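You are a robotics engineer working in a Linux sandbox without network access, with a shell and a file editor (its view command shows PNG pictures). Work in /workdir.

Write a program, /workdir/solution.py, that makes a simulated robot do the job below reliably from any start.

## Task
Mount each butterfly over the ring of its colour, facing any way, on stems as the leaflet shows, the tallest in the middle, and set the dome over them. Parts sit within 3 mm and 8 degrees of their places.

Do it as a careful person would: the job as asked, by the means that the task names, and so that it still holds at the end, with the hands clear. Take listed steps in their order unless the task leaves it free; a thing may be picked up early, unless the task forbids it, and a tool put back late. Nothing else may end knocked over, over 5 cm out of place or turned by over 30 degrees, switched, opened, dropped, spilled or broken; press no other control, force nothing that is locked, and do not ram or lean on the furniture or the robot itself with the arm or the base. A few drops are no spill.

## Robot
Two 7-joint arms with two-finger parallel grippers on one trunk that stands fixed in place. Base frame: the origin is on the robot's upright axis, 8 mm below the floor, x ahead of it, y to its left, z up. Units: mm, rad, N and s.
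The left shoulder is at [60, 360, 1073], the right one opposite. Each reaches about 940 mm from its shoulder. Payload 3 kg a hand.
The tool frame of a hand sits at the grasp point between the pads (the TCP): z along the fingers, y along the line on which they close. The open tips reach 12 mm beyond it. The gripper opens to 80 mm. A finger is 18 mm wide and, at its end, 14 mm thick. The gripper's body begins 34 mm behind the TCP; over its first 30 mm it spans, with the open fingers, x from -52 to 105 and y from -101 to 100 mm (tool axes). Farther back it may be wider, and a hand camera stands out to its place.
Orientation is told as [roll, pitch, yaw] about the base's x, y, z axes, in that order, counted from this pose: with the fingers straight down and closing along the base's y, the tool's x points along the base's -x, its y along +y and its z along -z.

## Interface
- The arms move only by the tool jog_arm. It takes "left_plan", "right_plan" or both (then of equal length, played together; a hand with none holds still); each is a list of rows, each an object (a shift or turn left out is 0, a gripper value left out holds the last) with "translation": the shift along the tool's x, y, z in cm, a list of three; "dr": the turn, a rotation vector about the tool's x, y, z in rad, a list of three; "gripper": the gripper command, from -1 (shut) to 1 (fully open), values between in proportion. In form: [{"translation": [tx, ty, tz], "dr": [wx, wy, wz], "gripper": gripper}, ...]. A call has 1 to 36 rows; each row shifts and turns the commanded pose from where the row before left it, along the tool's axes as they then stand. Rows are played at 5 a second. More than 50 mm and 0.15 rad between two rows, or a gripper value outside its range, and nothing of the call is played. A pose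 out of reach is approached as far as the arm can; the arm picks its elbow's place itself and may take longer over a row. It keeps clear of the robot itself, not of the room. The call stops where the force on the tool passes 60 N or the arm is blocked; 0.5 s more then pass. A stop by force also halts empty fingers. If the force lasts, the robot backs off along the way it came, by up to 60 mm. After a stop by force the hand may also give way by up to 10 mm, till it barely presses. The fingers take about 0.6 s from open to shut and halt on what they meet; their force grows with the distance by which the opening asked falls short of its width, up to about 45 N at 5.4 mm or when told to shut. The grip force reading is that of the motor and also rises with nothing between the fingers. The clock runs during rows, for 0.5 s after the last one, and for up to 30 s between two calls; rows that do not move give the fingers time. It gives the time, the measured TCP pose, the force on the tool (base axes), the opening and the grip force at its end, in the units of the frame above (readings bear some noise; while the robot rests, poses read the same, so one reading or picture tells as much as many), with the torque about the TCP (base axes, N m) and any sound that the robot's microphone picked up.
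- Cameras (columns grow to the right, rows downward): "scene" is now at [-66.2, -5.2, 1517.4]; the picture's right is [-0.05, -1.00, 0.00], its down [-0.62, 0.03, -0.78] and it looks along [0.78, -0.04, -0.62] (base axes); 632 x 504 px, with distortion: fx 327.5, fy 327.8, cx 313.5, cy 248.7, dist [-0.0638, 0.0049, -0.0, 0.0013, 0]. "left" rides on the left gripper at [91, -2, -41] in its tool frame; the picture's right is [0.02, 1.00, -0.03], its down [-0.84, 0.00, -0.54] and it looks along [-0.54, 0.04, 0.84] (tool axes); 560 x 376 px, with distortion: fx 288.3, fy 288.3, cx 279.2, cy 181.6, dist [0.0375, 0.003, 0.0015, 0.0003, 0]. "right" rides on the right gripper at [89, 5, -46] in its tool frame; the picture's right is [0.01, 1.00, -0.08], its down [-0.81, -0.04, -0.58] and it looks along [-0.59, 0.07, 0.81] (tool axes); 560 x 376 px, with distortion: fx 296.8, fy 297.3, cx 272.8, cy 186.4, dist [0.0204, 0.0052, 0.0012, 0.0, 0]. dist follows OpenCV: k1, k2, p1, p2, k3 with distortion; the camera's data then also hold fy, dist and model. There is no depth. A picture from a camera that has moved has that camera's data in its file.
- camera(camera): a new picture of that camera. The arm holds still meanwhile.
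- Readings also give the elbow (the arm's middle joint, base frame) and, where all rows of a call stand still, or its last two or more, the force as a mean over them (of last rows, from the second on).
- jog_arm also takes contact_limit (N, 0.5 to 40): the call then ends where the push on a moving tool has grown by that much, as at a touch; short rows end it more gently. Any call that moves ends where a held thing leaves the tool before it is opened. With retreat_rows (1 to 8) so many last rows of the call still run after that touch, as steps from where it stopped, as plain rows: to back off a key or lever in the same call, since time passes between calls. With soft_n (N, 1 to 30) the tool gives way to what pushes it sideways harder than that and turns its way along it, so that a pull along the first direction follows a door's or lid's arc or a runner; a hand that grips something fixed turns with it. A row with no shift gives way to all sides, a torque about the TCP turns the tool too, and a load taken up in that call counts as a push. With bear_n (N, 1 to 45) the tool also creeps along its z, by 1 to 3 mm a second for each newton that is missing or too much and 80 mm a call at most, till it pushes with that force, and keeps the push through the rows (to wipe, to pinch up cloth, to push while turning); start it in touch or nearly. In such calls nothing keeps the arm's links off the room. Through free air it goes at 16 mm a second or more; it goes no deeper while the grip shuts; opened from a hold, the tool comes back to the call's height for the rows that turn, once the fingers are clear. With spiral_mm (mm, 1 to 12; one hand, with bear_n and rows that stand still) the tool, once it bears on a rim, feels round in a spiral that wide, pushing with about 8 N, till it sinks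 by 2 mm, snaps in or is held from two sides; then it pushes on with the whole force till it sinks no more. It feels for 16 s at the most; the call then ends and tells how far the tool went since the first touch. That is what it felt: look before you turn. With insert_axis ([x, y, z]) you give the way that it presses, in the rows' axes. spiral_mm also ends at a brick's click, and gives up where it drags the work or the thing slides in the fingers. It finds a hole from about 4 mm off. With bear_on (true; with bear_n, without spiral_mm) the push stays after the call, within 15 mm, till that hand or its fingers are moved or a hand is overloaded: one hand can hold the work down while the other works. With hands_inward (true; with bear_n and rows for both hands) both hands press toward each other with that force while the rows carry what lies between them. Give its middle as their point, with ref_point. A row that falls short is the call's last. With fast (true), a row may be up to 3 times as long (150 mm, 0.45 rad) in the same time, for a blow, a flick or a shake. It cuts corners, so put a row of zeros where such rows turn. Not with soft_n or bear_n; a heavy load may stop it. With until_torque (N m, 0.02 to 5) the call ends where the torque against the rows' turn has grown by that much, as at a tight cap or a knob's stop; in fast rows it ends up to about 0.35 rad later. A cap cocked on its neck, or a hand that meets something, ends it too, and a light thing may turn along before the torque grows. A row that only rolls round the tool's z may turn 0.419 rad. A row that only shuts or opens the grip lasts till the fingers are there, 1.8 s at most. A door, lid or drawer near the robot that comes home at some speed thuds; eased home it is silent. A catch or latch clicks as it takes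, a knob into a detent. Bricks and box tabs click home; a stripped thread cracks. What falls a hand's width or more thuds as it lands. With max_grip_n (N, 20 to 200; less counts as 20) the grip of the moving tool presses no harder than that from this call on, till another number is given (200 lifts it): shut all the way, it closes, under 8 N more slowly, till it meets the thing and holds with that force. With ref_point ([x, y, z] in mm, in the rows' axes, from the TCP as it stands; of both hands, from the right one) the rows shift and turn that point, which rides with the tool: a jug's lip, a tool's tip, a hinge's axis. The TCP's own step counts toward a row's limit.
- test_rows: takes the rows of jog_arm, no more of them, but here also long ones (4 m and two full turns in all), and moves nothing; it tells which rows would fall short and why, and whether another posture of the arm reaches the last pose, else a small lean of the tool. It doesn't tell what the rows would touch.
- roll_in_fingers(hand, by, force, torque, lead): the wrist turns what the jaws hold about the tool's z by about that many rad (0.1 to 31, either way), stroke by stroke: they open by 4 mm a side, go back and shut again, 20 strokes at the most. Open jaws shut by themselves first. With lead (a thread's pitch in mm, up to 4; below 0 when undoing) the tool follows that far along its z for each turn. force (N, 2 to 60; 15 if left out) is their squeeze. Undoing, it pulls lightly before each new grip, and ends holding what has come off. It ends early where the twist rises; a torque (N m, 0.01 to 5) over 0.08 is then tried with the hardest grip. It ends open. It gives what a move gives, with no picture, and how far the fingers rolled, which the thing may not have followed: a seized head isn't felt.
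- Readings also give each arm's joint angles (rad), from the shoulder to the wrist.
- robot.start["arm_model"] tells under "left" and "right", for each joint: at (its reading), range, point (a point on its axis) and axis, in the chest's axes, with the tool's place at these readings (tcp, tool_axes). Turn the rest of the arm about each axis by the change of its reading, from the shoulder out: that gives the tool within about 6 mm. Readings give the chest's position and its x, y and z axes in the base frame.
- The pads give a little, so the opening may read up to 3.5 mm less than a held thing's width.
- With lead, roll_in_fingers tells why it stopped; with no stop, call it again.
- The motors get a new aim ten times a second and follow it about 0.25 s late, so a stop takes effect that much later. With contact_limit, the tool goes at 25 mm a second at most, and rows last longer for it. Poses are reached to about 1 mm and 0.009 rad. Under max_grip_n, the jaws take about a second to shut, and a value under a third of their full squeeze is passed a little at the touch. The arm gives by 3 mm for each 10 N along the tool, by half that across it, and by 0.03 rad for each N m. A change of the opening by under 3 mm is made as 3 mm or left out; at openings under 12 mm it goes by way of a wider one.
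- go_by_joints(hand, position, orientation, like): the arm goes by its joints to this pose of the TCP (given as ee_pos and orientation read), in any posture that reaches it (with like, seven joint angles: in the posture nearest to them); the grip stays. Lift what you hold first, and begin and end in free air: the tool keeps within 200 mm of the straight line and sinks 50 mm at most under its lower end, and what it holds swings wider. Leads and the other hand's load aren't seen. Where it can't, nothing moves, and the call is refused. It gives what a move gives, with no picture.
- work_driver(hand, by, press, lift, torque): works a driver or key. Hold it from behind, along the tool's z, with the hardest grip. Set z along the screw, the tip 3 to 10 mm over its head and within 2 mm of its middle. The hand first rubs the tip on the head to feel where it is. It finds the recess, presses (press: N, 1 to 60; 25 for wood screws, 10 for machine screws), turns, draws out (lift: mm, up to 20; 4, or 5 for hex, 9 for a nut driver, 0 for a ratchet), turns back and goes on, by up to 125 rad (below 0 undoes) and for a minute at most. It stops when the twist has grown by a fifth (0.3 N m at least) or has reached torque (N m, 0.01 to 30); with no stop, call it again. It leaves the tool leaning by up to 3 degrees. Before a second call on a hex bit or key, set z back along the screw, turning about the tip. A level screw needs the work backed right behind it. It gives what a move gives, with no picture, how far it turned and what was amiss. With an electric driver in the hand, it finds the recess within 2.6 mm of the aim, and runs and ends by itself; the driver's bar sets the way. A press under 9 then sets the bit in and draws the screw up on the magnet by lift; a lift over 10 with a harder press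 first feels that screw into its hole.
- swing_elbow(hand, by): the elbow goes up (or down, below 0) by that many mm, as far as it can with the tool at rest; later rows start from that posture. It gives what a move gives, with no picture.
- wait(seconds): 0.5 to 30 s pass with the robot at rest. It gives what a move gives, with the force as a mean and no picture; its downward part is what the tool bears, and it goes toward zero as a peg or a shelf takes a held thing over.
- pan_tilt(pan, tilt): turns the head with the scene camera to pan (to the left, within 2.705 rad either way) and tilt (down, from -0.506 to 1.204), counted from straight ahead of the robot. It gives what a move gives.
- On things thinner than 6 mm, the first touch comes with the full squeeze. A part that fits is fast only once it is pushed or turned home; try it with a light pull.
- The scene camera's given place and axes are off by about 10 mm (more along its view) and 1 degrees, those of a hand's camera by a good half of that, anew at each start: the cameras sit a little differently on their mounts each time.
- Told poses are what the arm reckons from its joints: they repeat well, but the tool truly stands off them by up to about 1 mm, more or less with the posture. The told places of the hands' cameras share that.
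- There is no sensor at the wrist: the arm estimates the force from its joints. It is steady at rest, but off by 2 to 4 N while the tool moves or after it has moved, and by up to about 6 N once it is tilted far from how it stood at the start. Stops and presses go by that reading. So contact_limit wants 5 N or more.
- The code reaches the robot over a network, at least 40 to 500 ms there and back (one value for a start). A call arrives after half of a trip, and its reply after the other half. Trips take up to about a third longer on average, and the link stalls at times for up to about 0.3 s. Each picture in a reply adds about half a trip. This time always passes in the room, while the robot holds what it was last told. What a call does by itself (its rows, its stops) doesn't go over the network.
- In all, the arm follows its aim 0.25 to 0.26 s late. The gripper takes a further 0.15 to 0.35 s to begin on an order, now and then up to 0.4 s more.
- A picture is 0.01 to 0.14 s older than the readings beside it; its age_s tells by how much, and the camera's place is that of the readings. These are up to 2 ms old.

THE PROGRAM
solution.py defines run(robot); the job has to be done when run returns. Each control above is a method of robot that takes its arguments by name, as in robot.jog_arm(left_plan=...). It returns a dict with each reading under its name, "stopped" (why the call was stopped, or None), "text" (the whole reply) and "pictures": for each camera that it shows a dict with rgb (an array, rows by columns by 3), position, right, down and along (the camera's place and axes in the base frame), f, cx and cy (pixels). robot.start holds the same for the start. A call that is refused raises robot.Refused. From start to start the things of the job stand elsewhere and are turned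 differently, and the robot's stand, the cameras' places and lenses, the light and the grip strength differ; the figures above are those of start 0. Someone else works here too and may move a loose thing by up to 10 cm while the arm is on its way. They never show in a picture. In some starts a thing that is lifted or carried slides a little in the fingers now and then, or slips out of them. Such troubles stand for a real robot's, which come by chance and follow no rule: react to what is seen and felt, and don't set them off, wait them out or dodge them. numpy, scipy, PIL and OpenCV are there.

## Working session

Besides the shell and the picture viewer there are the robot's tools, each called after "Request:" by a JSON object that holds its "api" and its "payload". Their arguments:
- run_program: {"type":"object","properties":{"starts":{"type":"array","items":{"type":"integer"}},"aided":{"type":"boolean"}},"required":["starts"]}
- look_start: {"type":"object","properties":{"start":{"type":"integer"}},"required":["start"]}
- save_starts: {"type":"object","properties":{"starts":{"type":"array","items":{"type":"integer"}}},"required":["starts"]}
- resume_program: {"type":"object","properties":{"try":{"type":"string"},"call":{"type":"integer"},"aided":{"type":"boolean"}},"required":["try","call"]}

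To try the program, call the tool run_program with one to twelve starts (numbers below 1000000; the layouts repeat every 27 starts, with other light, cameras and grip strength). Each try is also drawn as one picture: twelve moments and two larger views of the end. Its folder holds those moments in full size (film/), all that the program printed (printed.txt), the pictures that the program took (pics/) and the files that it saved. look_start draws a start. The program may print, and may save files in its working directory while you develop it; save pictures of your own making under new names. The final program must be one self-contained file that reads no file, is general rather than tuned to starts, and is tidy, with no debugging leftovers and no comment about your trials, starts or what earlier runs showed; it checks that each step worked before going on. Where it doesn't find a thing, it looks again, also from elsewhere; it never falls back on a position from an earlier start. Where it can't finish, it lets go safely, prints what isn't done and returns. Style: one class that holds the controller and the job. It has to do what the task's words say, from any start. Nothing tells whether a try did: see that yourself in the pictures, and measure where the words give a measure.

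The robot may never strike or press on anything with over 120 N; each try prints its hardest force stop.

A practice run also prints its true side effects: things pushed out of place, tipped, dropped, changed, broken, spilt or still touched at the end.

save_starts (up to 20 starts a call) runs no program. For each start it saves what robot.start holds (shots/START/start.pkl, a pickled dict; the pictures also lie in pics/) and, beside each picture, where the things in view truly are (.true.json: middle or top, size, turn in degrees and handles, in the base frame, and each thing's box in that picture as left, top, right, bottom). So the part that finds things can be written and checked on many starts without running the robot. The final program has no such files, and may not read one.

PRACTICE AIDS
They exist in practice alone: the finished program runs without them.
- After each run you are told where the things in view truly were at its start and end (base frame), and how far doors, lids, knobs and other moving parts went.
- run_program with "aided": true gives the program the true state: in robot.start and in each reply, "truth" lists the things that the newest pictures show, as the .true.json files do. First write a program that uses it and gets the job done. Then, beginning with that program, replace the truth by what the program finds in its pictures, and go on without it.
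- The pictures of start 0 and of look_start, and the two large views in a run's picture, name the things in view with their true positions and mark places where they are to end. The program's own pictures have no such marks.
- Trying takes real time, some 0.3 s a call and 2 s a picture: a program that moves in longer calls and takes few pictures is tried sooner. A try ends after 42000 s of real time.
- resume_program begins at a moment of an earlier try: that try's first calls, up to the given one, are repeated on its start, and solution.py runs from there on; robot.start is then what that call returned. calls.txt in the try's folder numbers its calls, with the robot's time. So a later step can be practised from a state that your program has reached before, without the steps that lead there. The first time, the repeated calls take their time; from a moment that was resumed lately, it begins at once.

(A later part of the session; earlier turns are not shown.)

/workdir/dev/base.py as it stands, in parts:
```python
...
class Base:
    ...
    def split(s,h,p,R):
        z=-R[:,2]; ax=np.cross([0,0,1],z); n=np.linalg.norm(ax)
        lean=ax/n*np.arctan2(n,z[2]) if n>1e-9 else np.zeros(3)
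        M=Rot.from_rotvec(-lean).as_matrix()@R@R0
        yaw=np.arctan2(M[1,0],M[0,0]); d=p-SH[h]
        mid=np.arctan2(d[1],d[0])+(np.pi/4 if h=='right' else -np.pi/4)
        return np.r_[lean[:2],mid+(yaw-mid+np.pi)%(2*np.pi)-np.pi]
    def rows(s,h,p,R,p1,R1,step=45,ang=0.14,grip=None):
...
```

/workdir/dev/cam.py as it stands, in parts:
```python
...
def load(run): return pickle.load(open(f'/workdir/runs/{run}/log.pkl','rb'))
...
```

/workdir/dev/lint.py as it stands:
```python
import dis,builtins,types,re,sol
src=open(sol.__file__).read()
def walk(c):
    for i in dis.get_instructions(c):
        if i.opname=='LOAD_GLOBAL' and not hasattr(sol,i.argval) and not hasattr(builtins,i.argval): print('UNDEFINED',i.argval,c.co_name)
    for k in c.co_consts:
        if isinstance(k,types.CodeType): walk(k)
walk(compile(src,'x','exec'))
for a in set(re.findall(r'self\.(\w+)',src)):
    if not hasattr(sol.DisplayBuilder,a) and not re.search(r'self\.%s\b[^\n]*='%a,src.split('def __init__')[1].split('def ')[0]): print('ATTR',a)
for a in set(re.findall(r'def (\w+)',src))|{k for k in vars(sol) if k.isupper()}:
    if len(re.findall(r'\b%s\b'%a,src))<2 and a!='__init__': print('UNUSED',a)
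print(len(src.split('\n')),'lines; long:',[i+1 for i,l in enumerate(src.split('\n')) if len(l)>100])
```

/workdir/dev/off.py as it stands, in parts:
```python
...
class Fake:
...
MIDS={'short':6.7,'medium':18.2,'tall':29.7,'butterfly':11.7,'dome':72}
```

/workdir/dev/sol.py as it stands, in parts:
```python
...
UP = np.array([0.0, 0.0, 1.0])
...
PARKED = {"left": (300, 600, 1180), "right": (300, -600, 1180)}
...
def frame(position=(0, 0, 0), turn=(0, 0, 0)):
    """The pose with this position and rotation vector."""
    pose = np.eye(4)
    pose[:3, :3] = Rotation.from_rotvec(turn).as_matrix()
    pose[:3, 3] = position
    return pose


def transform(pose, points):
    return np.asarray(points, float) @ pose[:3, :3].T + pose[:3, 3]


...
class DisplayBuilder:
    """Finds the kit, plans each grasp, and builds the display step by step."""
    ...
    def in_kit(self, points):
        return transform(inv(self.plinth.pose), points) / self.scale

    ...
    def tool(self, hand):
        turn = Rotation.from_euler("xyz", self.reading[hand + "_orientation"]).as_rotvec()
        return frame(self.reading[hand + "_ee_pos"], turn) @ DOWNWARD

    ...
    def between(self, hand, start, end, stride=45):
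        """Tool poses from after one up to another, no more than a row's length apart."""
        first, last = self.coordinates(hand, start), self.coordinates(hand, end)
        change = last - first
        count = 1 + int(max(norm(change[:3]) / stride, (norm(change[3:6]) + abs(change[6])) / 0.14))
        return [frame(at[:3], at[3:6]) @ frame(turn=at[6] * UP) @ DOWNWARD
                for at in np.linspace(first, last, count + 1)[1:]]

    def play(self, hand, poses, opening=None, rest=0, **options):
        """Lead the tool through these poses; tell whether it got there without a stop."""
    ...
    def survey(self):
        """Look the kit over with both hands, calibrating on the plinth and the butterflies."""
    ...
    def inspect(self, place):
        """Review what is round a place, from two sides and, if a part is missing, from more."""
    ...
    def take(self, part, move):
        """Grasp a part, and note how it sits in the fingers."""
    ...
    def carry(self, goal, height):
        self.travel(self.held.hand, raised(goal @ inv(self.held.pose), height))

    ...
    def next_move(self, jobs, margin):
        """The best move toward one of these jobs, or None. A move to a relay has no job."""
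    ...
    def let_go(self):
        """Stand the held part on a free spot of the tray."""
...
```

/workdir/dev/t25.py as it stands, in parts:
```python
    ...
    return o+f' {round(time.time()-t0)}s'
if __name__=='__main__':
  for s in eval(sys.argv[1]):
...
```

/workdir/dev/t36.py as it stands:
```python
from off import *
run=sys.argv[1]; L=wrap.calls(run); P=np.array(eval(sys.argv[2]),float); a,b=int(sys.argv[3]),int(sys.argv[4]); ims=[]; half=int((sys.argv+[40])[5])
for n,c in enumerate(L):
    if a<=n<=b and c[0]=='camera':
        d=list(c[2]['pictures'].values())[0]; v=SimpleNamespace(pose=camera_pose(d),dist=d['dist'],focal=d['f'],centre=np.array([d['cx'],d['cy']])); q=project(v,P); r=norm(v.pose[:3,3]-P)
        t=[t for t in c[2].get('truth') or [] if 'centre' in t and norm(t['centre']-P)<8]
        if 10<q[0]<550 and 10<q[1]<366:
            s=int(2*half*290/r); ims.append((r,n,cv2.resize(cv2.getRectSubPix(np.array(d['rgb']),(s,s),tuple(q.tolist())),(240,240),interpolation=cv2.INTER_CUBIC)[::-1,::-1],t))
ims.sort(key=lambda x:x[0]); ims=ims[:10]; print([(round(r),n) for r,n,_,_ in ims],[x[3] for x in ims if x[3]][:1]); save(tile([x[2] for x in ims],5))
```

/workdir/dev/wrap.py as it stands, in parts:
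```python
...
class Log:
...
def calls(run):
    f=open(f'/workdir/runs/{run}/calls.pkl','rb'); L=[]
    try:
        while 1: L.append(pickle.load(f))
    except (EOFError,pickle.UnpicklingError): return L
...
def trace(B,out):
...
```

```bash
cd /workdir/dev; mv sol018.py sol019.py; python slips.py '019*' | cut -c1-700; cd ../runs; awk '/left the fingers/&&!f{f=1; print p2; print p1} f; {p2=p1;p1=$0}' 019_start129/trace.txt | grep -v "fit plinth" | head -60 | cut -c1-170; grep TAKE 019_start129/trace.txt | sed -n 5,8p; echo; grep -A14 "RELAY" 019_start2777/trace.txt | grep -v "fit plinth"| cut -c1-220 | head -50
```

```text
019_start118 
019_start125 
019_start129 MOVED[128] short  [748. -99. 875.] t0 d112; [128+1] short  [  5. -64.  76.] down[-1. -0. 10.] t0 w0.0
019_start130 
019_start132 [229+1] enamel [1. 0. 3.] down[ 2. -0. 10.] t1 w31.9
019_start134 [157+1] enamel [1. 0. 3.] down[ 2.  0. 10.] t0 w31.8
019_start2742 [266+1] displa [-0.  0.  4.] down[ 0.  0. 10.] t0 w25.1
019_start2777 
[128 278]   play right [ 138.4 -158.4   -8.    -2.8   -0.6   32.2] stopped in row 6 (right hand): the held thing left the tool; the commanded  0.0 [-0.1, 1.3, 0.3] [ 0.3 
[128 278]   FORGET short [ 114.4 -309.9  -20.9]
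[128 278] !! go RuntimeError('the short part left the fingers')
[136 293] detect 1 short 4 () s[91, -265, -8]:45
[136 293] TAKE short  right  cost 0.4 [(-15, 20), (-15, 30)] [  91.  -265.2   -7.8]
[140 306]   slide short -7 [4. 0. 0.]
[140 306]   fit short 0.12 [62, 66] d [-0.1 -0.   0. ] [0. 0. 0.]
[140 306]   FORGET short [  95.  -265.3   -7.8]
[140 306] !! close_in RuntimeError("the short part isn't where it was seen")
[148 321] detect 1 short 4 () 
[170 370] detect 1 short 10 () 
[170 370] !! advance RuntimeError("the short stem of the orange ring isn't found")
[178 391] detect 1 short 4 () 
[200 440] detect 1 short 10 () 
[200 440] !! advance RuntimeError("the short stem of the orange ring isn't found")
[208 464] detect 1 short 4 () s[127, -78, -28]L:37
[208 464] planned 28
[208 464] planned 33
[208 464]   FORGET short [127.2 -77.9 -27.5]
[208 464] !! advance RuntimeError("the short stem of the orange ring can't be reached")
[216 511] detect 1 short 4 () s[125, -87, -28]L:48
[216 511] planned 23
[216 511] planned 24
[216 511]   FORGET short [124.6 -87.4 -27.5]
[216 511] !! advance RuntimeError("the short stem of the orange ring can't be reached")
[224 556] detect 1 short 4 () s[125, -73, -28]L:51
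[224 556] planned 25
[224 556] planned 32
[224 556]   FORGET short [125.4 -72.8 -27.5]
[224 556] !! advance RuntimeError("the short stem of the orange ring can't be reached")
[232 601] detect 1 short 4 () s[-45, -32, 6]L:49
[232 601] planned 27
[232 601] planned 31
[232 601] TAKE short  right RELAY cost 17.9 [(20, 117), (20, 157)] [-45.3 -31.9   5.8]
[236 639]   slide short -11 [ 1. -2.  0.]
[236 639]   fit short 0.22 [66, 68] d [0.7 0.4 0. ] [-1.7  0.  -0. ]
[236 639]   fit short 0.24 [66, 67] d [ 0.4 -0.   0. ] [-0.9 -0.  -0. ]
[236 639]   FORGET short [-43.3 -33.6   5.8]
[236 639] !! close_in RuntimeError("the short part isn't where it was seen")
[246 662] detect 1 short 4 () s[6, -269, -16]L:29
[246 662] planned 23
[246 662] planned 27
[246 662] TAKE short  right RELAY cost 16.0 [(-5, 118), (-5, -2)] [   6.  -268.7  -15.9]
[252 707]   slide short 6 [-2.  5.  0.]
[252 707]   fit short 0.22 [35, 35] d [0.6 0.3 0. ] [ 3.7 -0.   0. ]
[252 707]   fit short 0.39 [31, 27] d [-0.6  1.   0. ] [-0.1 -0.  -0. ]
[253 710]   play right [ -0.5   0.3 -25.7   0.2   0.2  -0.1] stopped in row 6 (right hand): the force on the tool changed by as much as  23.7 [0.3, -1.5, 1.9]
[253 710] !! take RuntimeError("the fingers can't get down to the short part")
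[257 718] planned 22
[257 718] planned 27
[257 718]   FORGET short [   2.1 -257.9  -15.9]
[257 718] !! advance RuntimeError("the short stem of the orange ring can't be reached")
[265 765] detect 1 short 4 () 
[287 813] detect 1 short 10 () s[102, -265, -10]:35
[287 813] TAKE short  right  cost 0.7 [(-15, 0), (-15, 30)] [ 101.7 -265.    -9.7]
[293 834]   slide short -10 [-5. -4.  0.]
[293 834]   fit short 0.18 [66, 71] d [-0.9 -0.3  0. ] [0. 0. 0.]
[293 834]   FORGET short [  95.7 -269.3   -9.7]
[293 834] !! close_in RuntimeError("the short part isn't where it was seen")
[301 849] detect 1 short 4 () 
[88 191] TAKE short  left  cost 0.7 [(10, -50), (10, -30)] [-125.  -353.   -21.1]
[104 226] TAKE short  left  cost 1.8 [(30, -160), (30, 70)] [ 108.4 -179.8   -9.7]
[119 258] TAKE short  right  cost 1.8 [(5, 20), (5, 70)] [ 114.3 -309.7  -20.9]
[136 293] TAKE short  right  cost 0.4 [(-15, 20), (-15, 30)] [  91.  -265.2   -7.8]

[114 226] TAKE short  right RELAY cost 17.6 [(-20, -9), (-20, 11)] [ 184.  -243.8  -27.5]
[120 270]   slide short 62 [2. 0. 0.]
[120 270]   fit short 0.53 [64, 52] d [-0.4 -0.2  0. ] [-1.6  0.  -0. ]
[120 270]   fit short 0.58 [64, 52] d [-0.  0.  0.] [-0.3  0.  -0. ]
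[121 272]   play right [-3.3 -0.  -5.2 -0.3 -0.3  0.2] None 23.0 [-3.7, -0.7, 7.6]
[121 272] !! take RuntimeError("the fingers can't get down to the short part")
[125 280] planned 21
[125 280] planned 20
[125 280] TAKE short  right RELAY cost 17.3 [(-20, -7), (-20, 13)] [ 186.1 -243.8  -28.7]
[129 317]   slide short 63 [0. 0. 0.]
[129 317]   fit short 0.57 [64, 52] d [ 0.4 -0.4  0. ] [ 3.2 -0.   0. ]
[129 317]   fit short 0.58 [64, 53] d [-0.1  0.   0. ] [ 0.3 -0.   0. ]
[130 320]   play right [-2.8  0.3 -5.6 -0.1  0.3 -0. ] stopped in row 8 (right hand): the force on the tool changed by as much as  23.5 [-0.7, 1.1, -0.3]
[130 320] !! take RuntimeError("the fingers can't get down to the short part")
[134 326] planned 18
[134 326] planned 21
[134 326] TAKE short  right RELAY cost 18.3 [(-20, -11), (-20, 10)] [ 186.5 -244.2  -28.7]
[138 364]   slide short 65 [0. 0. 0.]
[138 364]   fit short 0.57 [64, 55] d [0.3 0.4 0. ] [-3. -0. -0.]
[138 364]   fit short 0.60 [64, 55] d [ 0. -0.  0.] [0.1 0.  0. ]
[139 366]   play right [-2.2  0.6 -4.5 -0.   0.1 -0. ] stopped in row 8 (right hand): the force on the tool changed by as much as  23.5 [-0.8, 1.1, -0.8]
[139 366] !! take RuntimeError("the fingers can't get down to the short part")
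[143 373] planned 23
[143 373] planned 26
[143 373] TAKE short  right RELAY cost 17.8 [(-20, -8), (-20, 12)] [ 186.7 -243.8  -28.7]
[147 410]   slide short 64 [-1.  0.  0.]
[147 410]   fit short 0.56 [64, 52] d [ 1. -0.  0.] [1.8 0.  0. ]
[147 410]   fit short 0.57 [64, 52] d [ 0. -0.  0.] [-0.1 -0.  -0. ]
[149 415]   held w 9.6
[152 424]   lower [ 0.3  0.5 -1.1] [-0.2, 0.8, 1.4]
[154 427] TAKE short  right  cost 4.0 [(-25, 12), (65, 170)] [-83.4 113.2 -15.9]
[158 431]   slide short 61 [-2.  0.  0.]
[158 431]   fit short 0.53 [63, 49] d [ 0.6 -0.2  0. ] [ 1.5 -0.   0. ]
[158 431]   fit short 0.46 [63, 51] d [ 0.3 -0.1  0. ] [ 0.4 -0.   0. ]
[160 435]   held w 9.6
[163 443]   TRUE-est (tool axes) [-1.2 -0.5  2. ] tilt 1
[163 443]   fit short 0.24 [9] d [-0.4 -1.3 -0. ] [-0. -0. -0.]
[163 443]   inhand [0. 0. 0.] [-0.  0. -0.] 9.6
```

```bash
cd /workdir/dev; python t36.py 019_start129 748,-99,872 120 150 45; python - <<'E'
from off import *
L=wrap.calls('019_start129')
for n in range(125,129):
    c=L[n]; r=c[2]
    if c[0]=='jog_arm': print(n,r['right_ee_pos'],r['right_width'],[np.round(x['translation'],1).tolist() for x in c[1]['right_plan'][:7]],[(t['centre'],t['tilt']) for t in r.get('truth') or [] if 'short' in t['name']], r['text'][-150:])
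E
```

```text
[(110, 140), (118, 125), (140, 123), (143, 138), (249, 136), (252, 130), (275, 148), (277, 142), (277, 144), (299, 132)] [[{'name': 'short brass stem', 'centre': [748.0, -99.0, 875.0], 'size': [11.0, 11.0, 37.0], 'yaw': -5.0, 'tilt': 0, 'foot_top_z': [856.0, 893.0]}]]
126 [773.4, -141.5, 863.2] 23.3 [[-0.0, -0.1, -0.0], [-0.0, 0.0, 0.5], [-0.0, 0.0, 0.5], [-0.0, 0.0, 0.5], [-0.0, 0.0, 0.5], [-0.0, 0.0, 0.5], [-0.0, 0.0, 0.5]] [([701.0, 140.0, 869.0], 0), ([658.0, 214.0, 869.0], 0), ([773.0, -142.0, 848.0], 0)] of: [2.269, -3.84]
chest position: [-0.1, -0.3, 1073.1]
chest axes: [[1.0, 0.0, 0.0], [0.0, 1.0, 0.0], [0.0, 0.0, 1.0]]
head pan, tilt: [0.031, 0.527]
127 [773.3, -141.0, 863.5] 10.4 [[0.0, 0.0, 0.0]] [([701.0, 140.0, 869.0], 0), ([658.0, 214.0, 869.0], 0), ([773.0, -141.0, 848.0], 0)] of: [2.269, -3.84]
chest position: [-0.1, -0.3, 1073.1]
chest axes: [[1.0, 0.0, 0.0], [0.0, 1.0, 0.0], [0.0, 0.0, 1.0]]
head pan, tilt: [0.031, 0.527]
128 [717.4, -41.9, 966.5] 0.0 [[0.3, -0.0, -3.4], [0.3, -0.0, -3.4], [0.3, -0.0, -3.4], [0.7, 4.0, 0.0], [0.2, 4.0, 0.0], [-0.2, 4.0, -0.0], [-0.7, 4.0, -0.1]] [([701.0, 140.0, 869.0], 0), ([658.0, 214.0, 869.0], 0), ([748.0, -99.0, 875.0], 0)] 0.0, 0.0, 1.0]]
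head pan, tilt: [0.031, 0.527]
stopped in row 6 (right hand): the held thing left the tool; the commanded pose is now the measured one
```

View /workdir/pics/a.png

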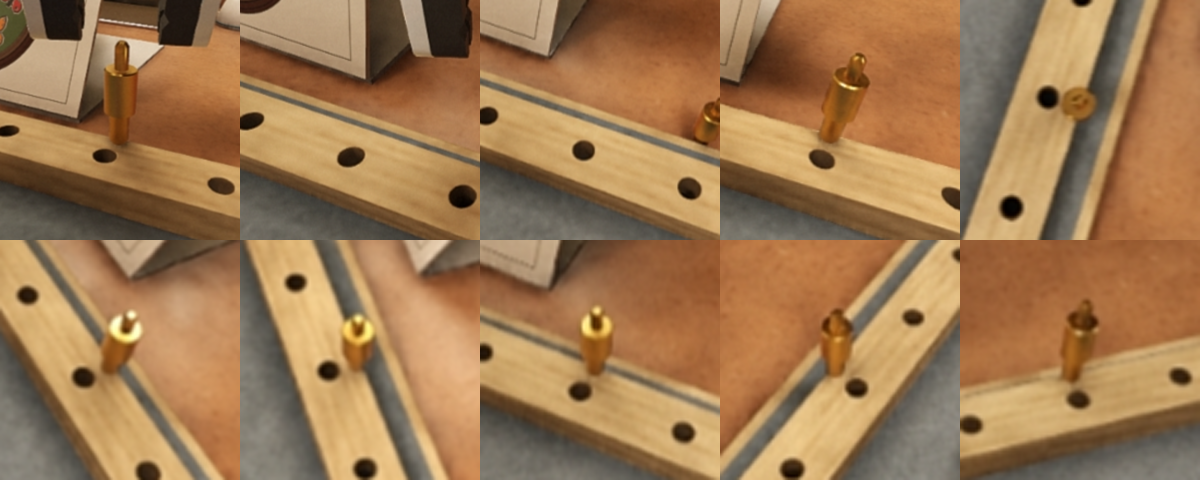

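```bash
cd /workdir/dev; cat >> wrap.py <<'E'
class Dropper:
    "opens the fingers during some carries, to practise recovery"
    def __init__(s,r,chance): s._r=r; s.start=r.start; s.Refused=r.Refused; s.chance=chance; s.armed=False; s.rng=np.random.default_rng(); s.w=0
    def __getattr__(s,n): return getattr(s._r,n)
    def jog_arm(s,**k):
        h='left' if 'left_plan' in k else 'right'; rows=k[h+'_plan']
        if s.armed and len(rows)>6 and 'gripper' not in rows[0]:
            s.armed=False; at=int(s.rng.integers(1,min(len(rows)-4,8))); rows=[dict(r) for r in rows[:at+4]]; rows[at]['gripper']=(s.w+9)/40-1
            s._r.jog_arm(**{h+'_plan':rows}); r=dict(s._r.jog_arm(**{h+'_plan':[{'gripper':-1.}]})); r['stopped']='injected drop'; return r
        r=s._r.jog_arm(**k); s.w=r[h+'_width']
        s.armed=rows[0].get('gripper')==-1 and not 20<s.w<27 and s.chance(s)
        return r
def dropping(robot,sol):
    out=open('trace.txt','w'); B=sol.DisplayBuilder(Log(Dropper(robot,lambda s:True))); trace(B,out)
    for h in sorted(sol.HANDS,key=lambda h:-abs(B.tool(h)[1,3])): B.play(h,B.between(h,B.tool(h),sol.frame(sol.PARKED[h])@sol.DOWNWARD))
    B.survey(); jobs=[j for st in B.steps for j in st][:-1]; import types
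    for i,j in enumerate(jobs[2:6]+jobs[7:]):
        try:
            m=B.next_move([j],2.5)
            if not m: continue
            g=m.motion@m.part.pose; B.take(m.part,m); B.carry(g,62)
        except RuntimeError as e:
            if 'left the' not in str(e): continue
        if B.held: B.let_go(); continue
        def review(V): 
            st={k:v for k,v in B.__dict__.items() if k not in('robot','allviews','costs','reading') and not isinstance(v,types.FunctionType)}
            st['truth']=[t for v in V for t in v.truth]; st['lost']=m.part; pickle.dump((st,V),open(f'drop{i}.pkl','wb'))
        B.review=review
        try: B.inspect(B.tool(B.working)[:3,3])
        except RuntimeError: pass
E
sed -i 's/        B.truth=T=\[t for t in T if .centre. in t\]/        r.truth=B.truth=T=[t for t in T if "centre" in t]/' wrap.py
cat > ../solution.py <<'E'
import sys; sys.path.insert(0,'/workdir/dev')
import sol, wrap
def run(robot): wrap.dropping(robot,sol)
E
cp sol.py sol020.py
```

```text
(no output)
```

Request:
{"api": "run_program", "payload": {"starts": [141,146,148,154,155,145], "aided": true}}

```text
start 141: the program ran to its end; ended at 507 s after 214 calls; force stops 0; side effects: none; picture: runs/020_start141/film.png
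truly, at the start (base frame, mm): tall brass stem middle [730.0, -88.0, 864.0], turned -40.0 degrees; enamel butterfly middle [683.0, -134.0, 842.0], turned -84.0 degrees; medium brass stem middle [735.0, 12.0, 853.0], turned 63.0 degrees; enamel butterfly middle [679.0, -209.0, 842.0], turned -108.0 degrees; short brass stem middle [727.0, -263.0, 841.0], turned 66.0 degrees; enamel butterfly middle [605.0, -243.0, 842.0], turned -85.0 degrees; medium brass stem middle [737.0, -125.0, 853.0], turned 7.0 degrees; enamel butterfly middle [610.0, -167.0, 842.0], turned -87.0 degrees; short brass stem middle [797.0, -205.0, 830.0], turned -22.0 degrees; enamel butterfly middle [688.0, -58.0, 842.0], turned -82.0 degrees; medium brass stem middle [730.0, -158.0, 853.0], turned 22.0 degrees; enamel butterfly middle [619.0, -15.0, 842.0], turned -103.0 degrees; short brass stem middle [773.0, -338.0, 830.0], turned -167.0 degrees; enamel butterfly middle [614.0, -91.0, 842.0], turned -99.0 degrees; display dome middle [741.0, 396.0, 893.0], turned -166.0 degrees; butterfly plinth middle [694.0, 123.0, 834.0], turned -94.0 degrees
truly, at the end (base frame, mm): tall brass stem middle [684.0, -40.0, 829.0], turned -127.0 degrees; enamel butterfly middle [678.0, 1.0, 835.0], turned -70.0 degrees; medium brass stem middle [655.0, 138.0, 851.0], turned 35.0 degrees; enamel butterfly middle [678.0, -209.0, 842.0], turned -108.0 degrees; short brass stem middle [725.0, -239.0, 841.0], turned 66.0 degrees; enamel butterfly middle [645.0, -136.0, 835.0], turned -102.0 degrees; medium brass stem middle [737.0, -125.0, 853.0], turned 7.0 degrees; enamel butterfly middle [703.0, -16.0, 834.0], turned 61.0 degrees; short brass stem middle [797.0, -205.0, 830.0], turned -22.0 degrees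; enamel butterfly middle [692.0, 68.0, 857.0], turned -48.0 degrees; medium brass stem middle [730.0, -158.0, 853.0], turned 22.0 degrees; enamel butterfly middle [623.0, 2.0, 835.0], turned -106.0 degrees; short brass stem middle [753.0, -157.0, 844.0], turned -167.0 degrees; enamel butterfly middle [625.0, -55.0, 835.0], turned -82.0 degrees; display dome middle [741.0, 396.0, 893.0], turned -166.0 degrees; butterfly plinth middle [694.0, 123.0, 834.0], turned -94.0 degrees
truly, parts that move: curling wand switch turns from 0 (shut) to 50 (open) degrees: -0 at the start, -0 to -0 on the way, -0 at the end; roller drawer slides from 0 (shut) to 240 (open) mm: 0 at the start, 0 to 0 on the way, 0 at the end

start 146: the program ran to its end; ended at 419 s after 207 calls; force stops 0; side effects: none; picture: runs/020_start146/film.png
truly, at the start (base frame, mm): tall brass stem middle [718.0, 12.0, 878.0], turned -10.0 degrees; enamel butterfly middle [699.0, -138.0, 855.0], turned -86.0 degrees; medium brass stem middle [761.0, -276.0, 868.0], turned -96.0 degrees; enamel butterfly middle [635.0, -9.0, 855.0], turned -100.0 degrees; short brass stem middle [779.0, -102.0, 857.0], turned 133.0 degrees; enamel butterfly middle [707.0, -58.0, 855.0], turned -83.0 degrees; medium brass stem middle [775.0, -145.0, 868.0], turned -163.0 degrees; enamel butterfly middle [618.0, -171.0, 855.0], turned -95.0 degrees; short brass stem middle [594.0, -8.0, 855.0], turned -164.0 degrees; enamel butterfly middle [690.0, -220.0, 855.0], turned -111.0 degrees; medium brass stem middle [770.0, -189.0, 868.0], turned -96.0 degrees; enamel butterfly middle [610.0, -252.0, 855.0], turned -93.0 degrees; short brass stem middle [752.0, -96.0, 855.0], turned 29.0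 degrees; enamel butterfly middle [627.0, -90.0, 855.0], turned -101.0 degrees; display dome middle [818.0, 420.0, 908.0], turned -174.0 degrees; butterfly plinth middle [722.0, 137.0, 847.0], turned -96.0 degrees
truly, at the end (base frame, mm): tall brass stem middle [719.0, 13.0, 878.0], turned -10.0 degrees; enamel butterfly middle [682.0, -99.0, 847.0], turned -87.0 degrees; medium brass stem middle [743.0, -164.0, 841.0], turned -174.0 degrees; enamel butterfly middle [635.0, -9.0, 855.0], turned -100.0 degrees; short brass stem middle [779.0, -102.0, 857.0], turned 133.0 degrees; enamel butterfly middle [706.0, -71.0, 852.0], turned -61.0 degrees; medium brass stem middle [775.0, -145.0, 868.0], turned -163.0 degrees; enamel butterfly middle [618.0, -171.0, 855.0], turned -94.0 degrees; short brass stem middle [595.0, -6.0, 855.0], turned -164.0 degrees; enamel butterfly middle [690.0, -220.0, 855.0], turned -108.0 degrees; medium brass stem middle [770.0, -189.0, 868.0], turned -96.0 degrees; enamel butterfly middle [610.0, -252.0, 855.0], turned -89.0 degrees; short brass stem middle [752.0, -96.0, 855.0], turned 28.0 degrees; enamel butterfly middle [615.0, -80.0, 847.0], turned -135.0 degrees; display dome middle [818.0, 420.0, 908.0], turned -174.0 degrees; butterfly work board middle [717.0, 88.0, 837.0], turned -96.0 degrees
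truly, parts that move: curling wand switch turns from 0 (shut) to 50 (open) degrees: -0 at the start, -0 to -0 on the way, -0 at the end; roller drawer slides from 0 (shut) to 240 (open) mm: 43.2 at the start, 43.2 to 43.2 on the way, 43.2 at the end

start 148: the program ran to its end; ended at 442 s after 210 calls; force stops 0; side effects: none; picture: runs/020_start148/film.png
truly, at the start (base frame, mm): tall brass stem middle [789.0, -137.0, 871.0], turned -32.0 degrees; enamel butterfly middle [632.0, -215.0, 846.0], turned -86.0 degrees; medium brass stem middle [781.0, -311.0, 859.0], turned -93.0 degrees; enamel butterfly middle [629.0, -296.0, 846.0], turned -89.0 degrees; short brass stem middle [812.0, -88.0, 845.0], turned 95.0 degrees; enamel butterfly middle [711.0, -178.0, 846.0], turned -83.0 degrees; medium brass stem middle [785.0, -224.0, 859.0], turned -135.0 degrees; enamel butterfly middle [707.0, -259.0, 846.0], turned -107.0 degrees; short brass stem middle [582.0, -196.0, 833.0], turned -179.0 degrees; enamel butterfly middle [640.0, -52.0, 846.0], turned -101.0 degrees; medium brass stem middle [787.0, -180.0, 859.0], turned -44.0 degrees; enamel butterfly middle [636.0, -133.0, 846.0], turned -99.0 degrees; short brass stem middle [758.0, -103.0, 845.0], turned 114.0 degrees; enamel butterfly middle [715.0, -97.0, 846.0], turned -80.0 degrees; display dome middle [705.0, 348.0, 900.0], turned 47.0 degrees; butterfly plinth middle [719.0, 98.0, 838.0], turned -93.0 degrees
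truly, at the end (base frame, mm): tall brass stem middle [759.0, -62.0, 832.0], turned 11.0 degrees; enamel butterfly middle [679.0, -97.0, 838.0], turned -8.0 degrees; medium brass stem middle [755.0, -120.0, 832.0], turned 29.0 degrees; enamel butterfly middle [693.0, -61.0, 838.0], turned -156.0 degrees; short brass stem middle [775.0, -2.0, 833.0], turned 68.0 degrees; enamel butterfly middle [713.0, -156.0, 840.0], turned -106.0 degrees; medium brass stem middle [785.0, -224.0, 859.0], turned -135.0 degrees; enamel butterfly middle [707.0, -259.0, 846.0], turned -107.0 degrees; short brass stem middle [741.0, -34.0, 832.0], turned 8.0 degrees; enamel butterfly middle [640.0, -52.0, 846.0], turned -102.0 degrees; medium brass stem middle [787.0, -180.0, 859.0], turned -44.0 degrees; enamel butterfly middle [659.0, -12.0, 838.0], turned -26.0 degrees; short brass stem middle [747.0, -83.0, 832.0], turned -151.0 degrees; enamel butterfly middle [723.0, -129.0, 838.0], turned -19.0 degrees; display dome middle [705.0, 348.0, 900.0], turned 47.0 degrees; butterfly work board middle [717.0, 49.0, 828.0], turned -93.0 degrees
truly, parts that move: curling wand switch turns from 0 (shut) to 50 (open) degrees: -0 at the start, -0 to -0 on the way, -0 at the end; roller drawer slides from 0 (shut) to 240 (open) mm: 38.4 at the start, 38.4 to 38.4 on the way, 38.4 at the end

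start 154: the program ran to its end; ended at 412 s after 195 calls; force stops 0; side effects: none; picture: runs/020_start154/film.png
truly, at the start (base frame, mm): tall brass stem middle [717.0, -206.0, 870.0], turned -101.0 degrees; enamel butterfly middle [629.0, -269.0, 845.0], turned -115.0 degrees; medium brass stem middle [692.0, -329.0, 858.0], turned -101.0 degrees; enamel butterfly middle [660.0, -116.0, 845.0], turned -88.0 degrees; short brass stem middle [666.0, -47.0, 845.0], turned -5.0 degrees; enamel butterfly middle [580.0, -140.0, 845.0], turned -106.0 degrees; medium brass stem middle [725.0, -165.0, 858.0], turned -101.0 degrees; enamel butterfly middle [550.0, -293.0, 845.0], turned -97.0 degrees; short brass stem middle [768.0, -95.0, 845.0], turned -73.0 degrees; enamel butterfly middle [595.0, -63.0, 845.0], turned -110.0 degrees; medium brass stem middle [709.0, -247.0, 858.0], turned -101.0 degrees; enamel butterfly middle [645.0, -192.0, 845.0], turned -92.0 degrees; short brass stem middle [561.0, 21.0, 833.0], turned 138.0 degrees; enamel butterfly middle [565.0, -217.0, 845.0], turned -94.0 degrees; display dome middle [720.0, 368.0, 898.0], turned -13.0 degrees; butterfly plinth middle [692.0, 69.0, 838.0], turned -101.0 degrees
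truly, at the end (base frame, mm): tall brass stem middle [798.0, -48.0, 820.0], turned 166.0 degrees; enamel butterfly middle [639.0, -217.0, 838.0], turned -120.0 degrees; medium brass stem middle [621.0, -50.0, 832.0], turned -151.0 degrees; enamel butterfly middle [659.0, -116.0, 845.0], turned -88.0 degrees; short brass stem middle [606.0, -56.0, 832.0], turned -148.0 degrees; enamel butterfly middle [620.0, -130.0, 838.0], turned -35.0 degrees; medium brass stem middle [724.0, -165.0, 858.0], turned -101.0 degrees; enamel butterfly middle [576.0, -239.0, 838.0], turned -104.0 degrees; short brass stem middle [768.0, -95.0, 845.0], turned -74.0 degrees; enamel butterfly middle [657.0, 37.0, 861.0], turned -118.0 degrees; medium brass stem middle [708.0, -247.0, 858.0], turned -101.0 degrees; enamel butterfly middle [643.0, -36.0, 838.0], turned -73.0 degrees; short brass stem middle [574.0, 1.0, 832.0], turned -175.0 degrees; enamel butterfly middle [572.0, -165.0, 838.0], turned -111.0 degrees; display dome middle [720.0, 368.0, 898.0], turned -14.0 degrees; butterfly work board middle [682.0, 22.0, 828.0], turned -101.0 degrees
truly, parts that move: curling wand switch turns from 0 (shut) to 50 (open) degrees: -0 at the start, -0 to -0 on the way, -0 at the end; roller drawer slides from 0 (shut) to 240 (open) mm: 0 at the start, 0 to 0 on the way, 0 at the end; lavender oil bottle pump slides from 0 (shut) to 14 (open) mm: -0 at the start, -0 to -0 on the way, -0 at the end

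start 155: the program ran to its end; ended at 460 s after 214 calls; force stops 0; side effects: dome stem3 on the floor; picture: runs/020_start155/film.png
truly, at the start (base frame, mm): tall brass stem middle [755.0, 36.0, 882.0], turned 128.0 degrees; enamel butterfly middle [606.0, 150.0, 858.0], turned -97.0 degrees; medium brass stem middle [757.0, -90.0, 870.0], turned -89.0 degrees; enamel butterfly middle [610.0, -84.0, 858.0], turned -85.0 degrees; short brass stem middle [733.0, 0.0, 857.0], turned 19.0 degrees; enamel butterfly middle [681.0, 34.0, 858.0], turned -79.0 degrees; medium brass stem middle [621.0, 429.0, 868.0], turned 88.0 degrees; enamel butterfly middle [680.0, 112.0, 858.0], turned -76.0 degrees; short brass stem middle [666.0, -142.0, 846.0], turned 10.0 degrees; enamel butterfly middle [607.0, 72.0, 858.0], turned -95.0 degrees; medium brass stem middle [754.0, 78.0, 870.0], turned -130.0 degrees; enamel butterfly middle [609.0, -6.0, 858.0], turned -83.0 degrees; short brass stem middle [633.0, -158.0, 846.0], turned -17.0 degrees; enamel butterfly middle [683.0, -44.0, 858.0], turned -103.0 degrees; display dome middle [670.0, 589.0, 910.0], turned -74.0 degrees; curling wand switch middle [882.0, -126.0, 871.0], turned to -0.0 degrees (shut 0.0, open 50.0)
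truly, at the end (base frame, mm): tall brass stem middle [703.0, 201.0, 857.0], turned -161.0 degrees; enamel butterfly middle [637.0, 157.0, 855.0], turned -83.0 degrees; medium brass stem middle [756.0, -90.0, 870.0], turned -89.0 degrees; enamel butterfly middle [610.0, -84.0, 858.0], turned -84.0 degrees; short brass stem middle [716.0, 114.0, 844.0], turned 24.0 degrees; enamel butterfly middle [681.0, 60.0, 850.0], turned -110.0 degrees; medium brass stem middle [368.0, 263.0, 13.0], turned -47.0 degrees; enamel butterfly middle [680.0, 112.0, 858.0], turned -78.0 degrees; short brass stem middle [666.0, -142.0, 846.0], turned 10.0 degrees; enamel butterfly middle [609.0, 87.0, 850.0], turned -90.0 degrees; medium brass stem middle [754.0, 78.0, 870.0], turned -130.0 degrees; enamel butterfly middle [611.0, 27.0, 850.0], turned -75.0 degrees; short brass stem middle [631.0, -187.0, 833.0], turned -7.0 degrees; enamel butterfly middle [682.0, -44.0, 858.0], turned -105.0 degrees; display dome middle [670.0, 589.0, 910.0], turned -74.0 degrees; butterfly work board middle [673.0, 251.0, 840.0], turned -89.0 degrees
truly, parts that move: curling wand switch turns from 0 (shut) to 50 (open) degrees: -0 at the start, -0 to -0 on the way, -0 at the end; roller drawer slides from 0 (shut) to 240 (open) mm: 0 at the start, 0 to 0 on the way, 0 at the end

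start 145: the program ran to its end; ended at 380 s after 183 calls; force stops 0; side effects: dome fly2 is still touched; dome fly2 does not stay where it was left; picture: runs/020_start145/film.png
truly, at the start (base frame, mm): tall brass stem middle [771.0, 295.0, 877.0], turned -101.0 degrees; enamel butterfly middle [777.0, 70.0, 854.0], turned -90.0 degrees; medium brass stem middle [862.0, 41.0, 867.0], turned 60.0 degrees; enamel butterfly middle [674.0, 171.0, 854.0], turned -81.0 degrees; short brass stem middle [627.0, 156.0, 842.0], turned -119.0 degrees; enamel butterfly middle [712.0, 13.0, 854.0], turned -92.0 degrees; medium brass stem middle [832.0, 168.0, 867.0], turned -40.0 degrees; enamel butterfly middle [758.0, 149.0, 854.0], turned -66.0 degrees; short brass stem middle [798.0, 217.0, 854.0], turned -74.0 degrees; enamel butterfly middle [693.0, 92.0, 854.0], turned -70.0 degrees; medium brass stem middle [842.0, 126.0, 867.0], turned -46.0 degrees; enamel butterfly middle [655.0, 250.0, 854.0], turned -85.0 degrees; short brass stem middle [802.0, 177.0, 854.0], turned -67.0 degrees; enamel butterfly middle [739.0, 228.0, 854.0], turned -58.0 degrees; display dome middle [681.0, 739.0, 905.0], turned -15.0 degrees; butterfly plinth middle [689.0, 415.0, 846.0], turned -76.0 degrees
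truly, at the end (base frame, mm): tall brass stem middle [709.0, 299.0, 840.0], turned -46.0 degrees; enamel butterfly middle [778.0, 69.0, 854.0], turned -95.0 degrees; medium brass stem middle [862.0, 41.0, 867.0], turned 60.0 degrees; enamel butterfly middle [694.0, 176.0, 851.0], turned -89.0 degrees; short brass stem middle [627.0, 130.0, 828.0], turned 175.0 degrees; enamel butterfly middle [744.0, 86.0, 851.0], turned -28.0 degrees; medium brass stem middle [832.0, 167.0, 867.0], turned -33.0 degrees; enamel butterfly middle [766.0, 204.0, 847.0], turned -78.0 degrees; short brass stem middle [783.0, 312.0, 840.0], turned 171.0 degrees; enamel butterfly middle [726.0, 177.0, 851.0], turned -49.0 degrees; medium brass stem middle [842.0, 125.0, 867.0], turned -46.0 degrees; enamel butterfly middle [656.0, 249.0, 854.0], turned -82.0 degrees; short brass stem middle [802.0, 176.0, 854.0], turned -67.0 degrees; enamel butterfly middle [739.0, 227.0, 854.0], turned -46.0 degrees; display dome middle [681.0, 739.0, 905.0], turned -14.0 degrees; roller drawer middle [785.0, 71.0, 701.0], slid to 0.0 (shut 0.0, open 240.0)
truly, parts that move: curling wand switch turns from 0 (shut) to 50 (open) degrees: -0 at the start, -0 to -0 on the way, -0 at the end; roller drawer slides from 0 (shut) to 240 (open) mm: 0 at the start, 0 to 0 on the way, 0 at the end
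```

```bash
cd /workdir/dev; cat > t40.py <<'E'
from off import *
KN={'short':'short','medium':'medium','tall':'tall','butterfly':'enamel','dome':'dome'}
def centre(B,p): return transform(p.pose,MIDS[p.kind]*B.scale*UP)-1.5*UP
def drops(pat='020*'):
    for d in sorted(glob.glob('/workdir/runs/'+pat)):
        seen=[]
        for f in sorted(glob.glob(d+'/drop*.pkl'),key=lambda f:int(f.split('drop')[1][:-4])):
            st,V=pickle.load(open(f,'rb')); B=DisplayBuilder(Fake([{'read':{}}])); B.__dict__.update(st); T=[]
            for t in B.truth:
                k=[k for k in KN if KN[k] in t['name']]
                if k and not any(norm(np.subtract(t['centre'],u['centre']))<4 for u in T) and not any(p.kind==k[0] and norm(centre(B,p)-t['centre'])<7 for p in B.parts): t['kind']=k[0]; T.append(t)
            new=[t for t in T if t['kind']==B.lost.kind and not any(norm(np.subtract(t['centre'],u['centre']))<7 for u in seen)]; seen+=T
            yield d[-3:]+'/'+f.split('drop')[1][:-4],B,V,T,new
if __name__=='__main__':
    o={}
    for name,B,V,T,new in drops():
        o.setdefault(B.lost.kind,[]).append(name+' '+' '.join(f"t{t['tilt']} {B.in_kit(t['centre']).round().astype(int).tolist()}" for t in new))
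    for k in o: print(k,'; '.join(o[k]))
E
python t40.py; grep -h '!!' ../runs/020*/trace.txt | grep -v "left the fin" | cut -c1-150
```

```text
medium 141/0 t90 [-41, 13, 6]; 145/0 t0 [78, -266, 8]; 146/0 t90 [50, -286, -17]; 148/0 t90 [45, -207, -17]; 154/0 t90 [-45, -129, -17]; 155/0 t90 [-306, -32, -848]
tall 141/1 t90 [1, -168, -17]; 145/1 t63 [27, -162, -2]; 146/1 t0 [9, -119, 18]; 148/1 t90 [44, -153, -17]; 154/1 t90 [127, -94, -29]; 155/1 t68 [28, -98, -4]
short 141/2 t90 [80, -285, -1]; 141/3 t0 [55, -371, -5]; 145/2 t90 [-123, -254, -29]; 145/3 t90 [65, -118, -18]; 146/2 t0 [-107, -149, -4]; 146/3 t0 [52, -220, -4]; 148/2 t90 [27, -126, -17]; 148/3 t79 [58, -93, -16]; 154/3 t90 [-103, -90, -17]; 155/2 t90 [40, -186, -17]; 155/3 t90 [-49, -486, -28]
butterfly 141/4 t0 [-34, -270, -11]; 141/5 t0 [1, -57, 12]; 141/6 t58 [-60, -188, -11]; 141/7 t175 [18, -142, -12]; 141/8 t0 [5, -343, -4]; 141/9 t0 [-65, -130, -11]; 141/10 t58 [-9, -127, -11]; 145/4 t90 [-23, -319, -7]; 145/5 t90 [-49, -226, -7] t90 [-19, -232, -7]; 145/6 t0 [5, -188, -4]; 145/7 t46 [25, -216, -11]; 145/9 t0 [-68, -149, -4]; 146/4 t0 [5, -187, -4]; 146/5 t0 [4, -345, -4]; 146/6 t58 [-81, -218, -11]; 146/7 t0 [-69, -305, -4]; 146/9 t0 [-69, -383, -4]; 146/10 t58 [-15, -230, -11] t77 [5, -201, -7]; 148/4 t23 [6, -245, -9]; 148/5 t0 [-69, -148, -3]; 148/7 t0 [5, -344, -3]; 148/8 t58 [-19, -156, -11]; 148/9 t58 [-53, -109, -11]; 148/10 t58 [-30, -190, -11]; 154/4 t58 [-32, -210, -11]; 154/5 t0 [-28, -38, 12]; 154/6 t58 [-72, -253, -11]; 154/7 t0 [-54, -325, -11]; 154/9 t58 [-28, -113, -11]; 154/10 t0 [4, -291, -11]; 155/4 t58 [4, -239, -11]; 155/5 t0 [-67, -211, -11]; 155/6 t0 [4, -343, -3]; 155/7 t0 [4, -187, -3]; 155/8 t0 [-69, -382, -3]; 155/9 t0 [-66, -271, -11]; 155/10 t90 [-38, -142, -6]
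[152 337] !! close_in RuntimeError("the butterfly part isn't where it was seen")
[174 380] !! take RuntimeError("the fingers can't get down to the butterfly part")
[165 354] !! take RuntimeError("the fingers can't get down to the butterfly part")
[136 311] !! close_in RuntimeError("the butterfly part isn't where it was seen")
[66 164] !! close_in RuntimeError("the short part isn't where it was seen")
[152 344] !! take RuntimeError("the fingers can't get down to the butterfly part")
```

```bash
cd /workdir; ls; cat mk.sh; wc -l src/*.py; ls runs | tail -20
```

```text
dev
mk.sh
pics
runs
shots
solution.py
src
start0
tab.py
cd /workdir; cat src/*.py > dev/sol.py; python -m py_compile dev/sol.py || exit 1
if [ "$1" = final ]; then cp dev/sol.py solution.py; else cat > solution.py <<'F'
import sys; sys.path.insert(0,'/workdir/dev')
import sol, wrap
def run(robot): wrap.main(robot,sol)
F
fi
cd dev; python lint.py
  297 src/a_head.py
   77 src/b_more.py
  170 src/c_see.py
  158 src/d_find.py
  162 src/e_plan.py
  121 src/f_move.py
  419 src/g_job.py
 1404 total
017_start121
017_start124
017_start125
017_start127
017_start128
017_start131
019_start118
019_start125
019_start129
019_start130
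019_start132
019_start134
019_start2742
019_start2777
020_start141
020_start145
020_start146
020_start148
020_start154
020_start155
```

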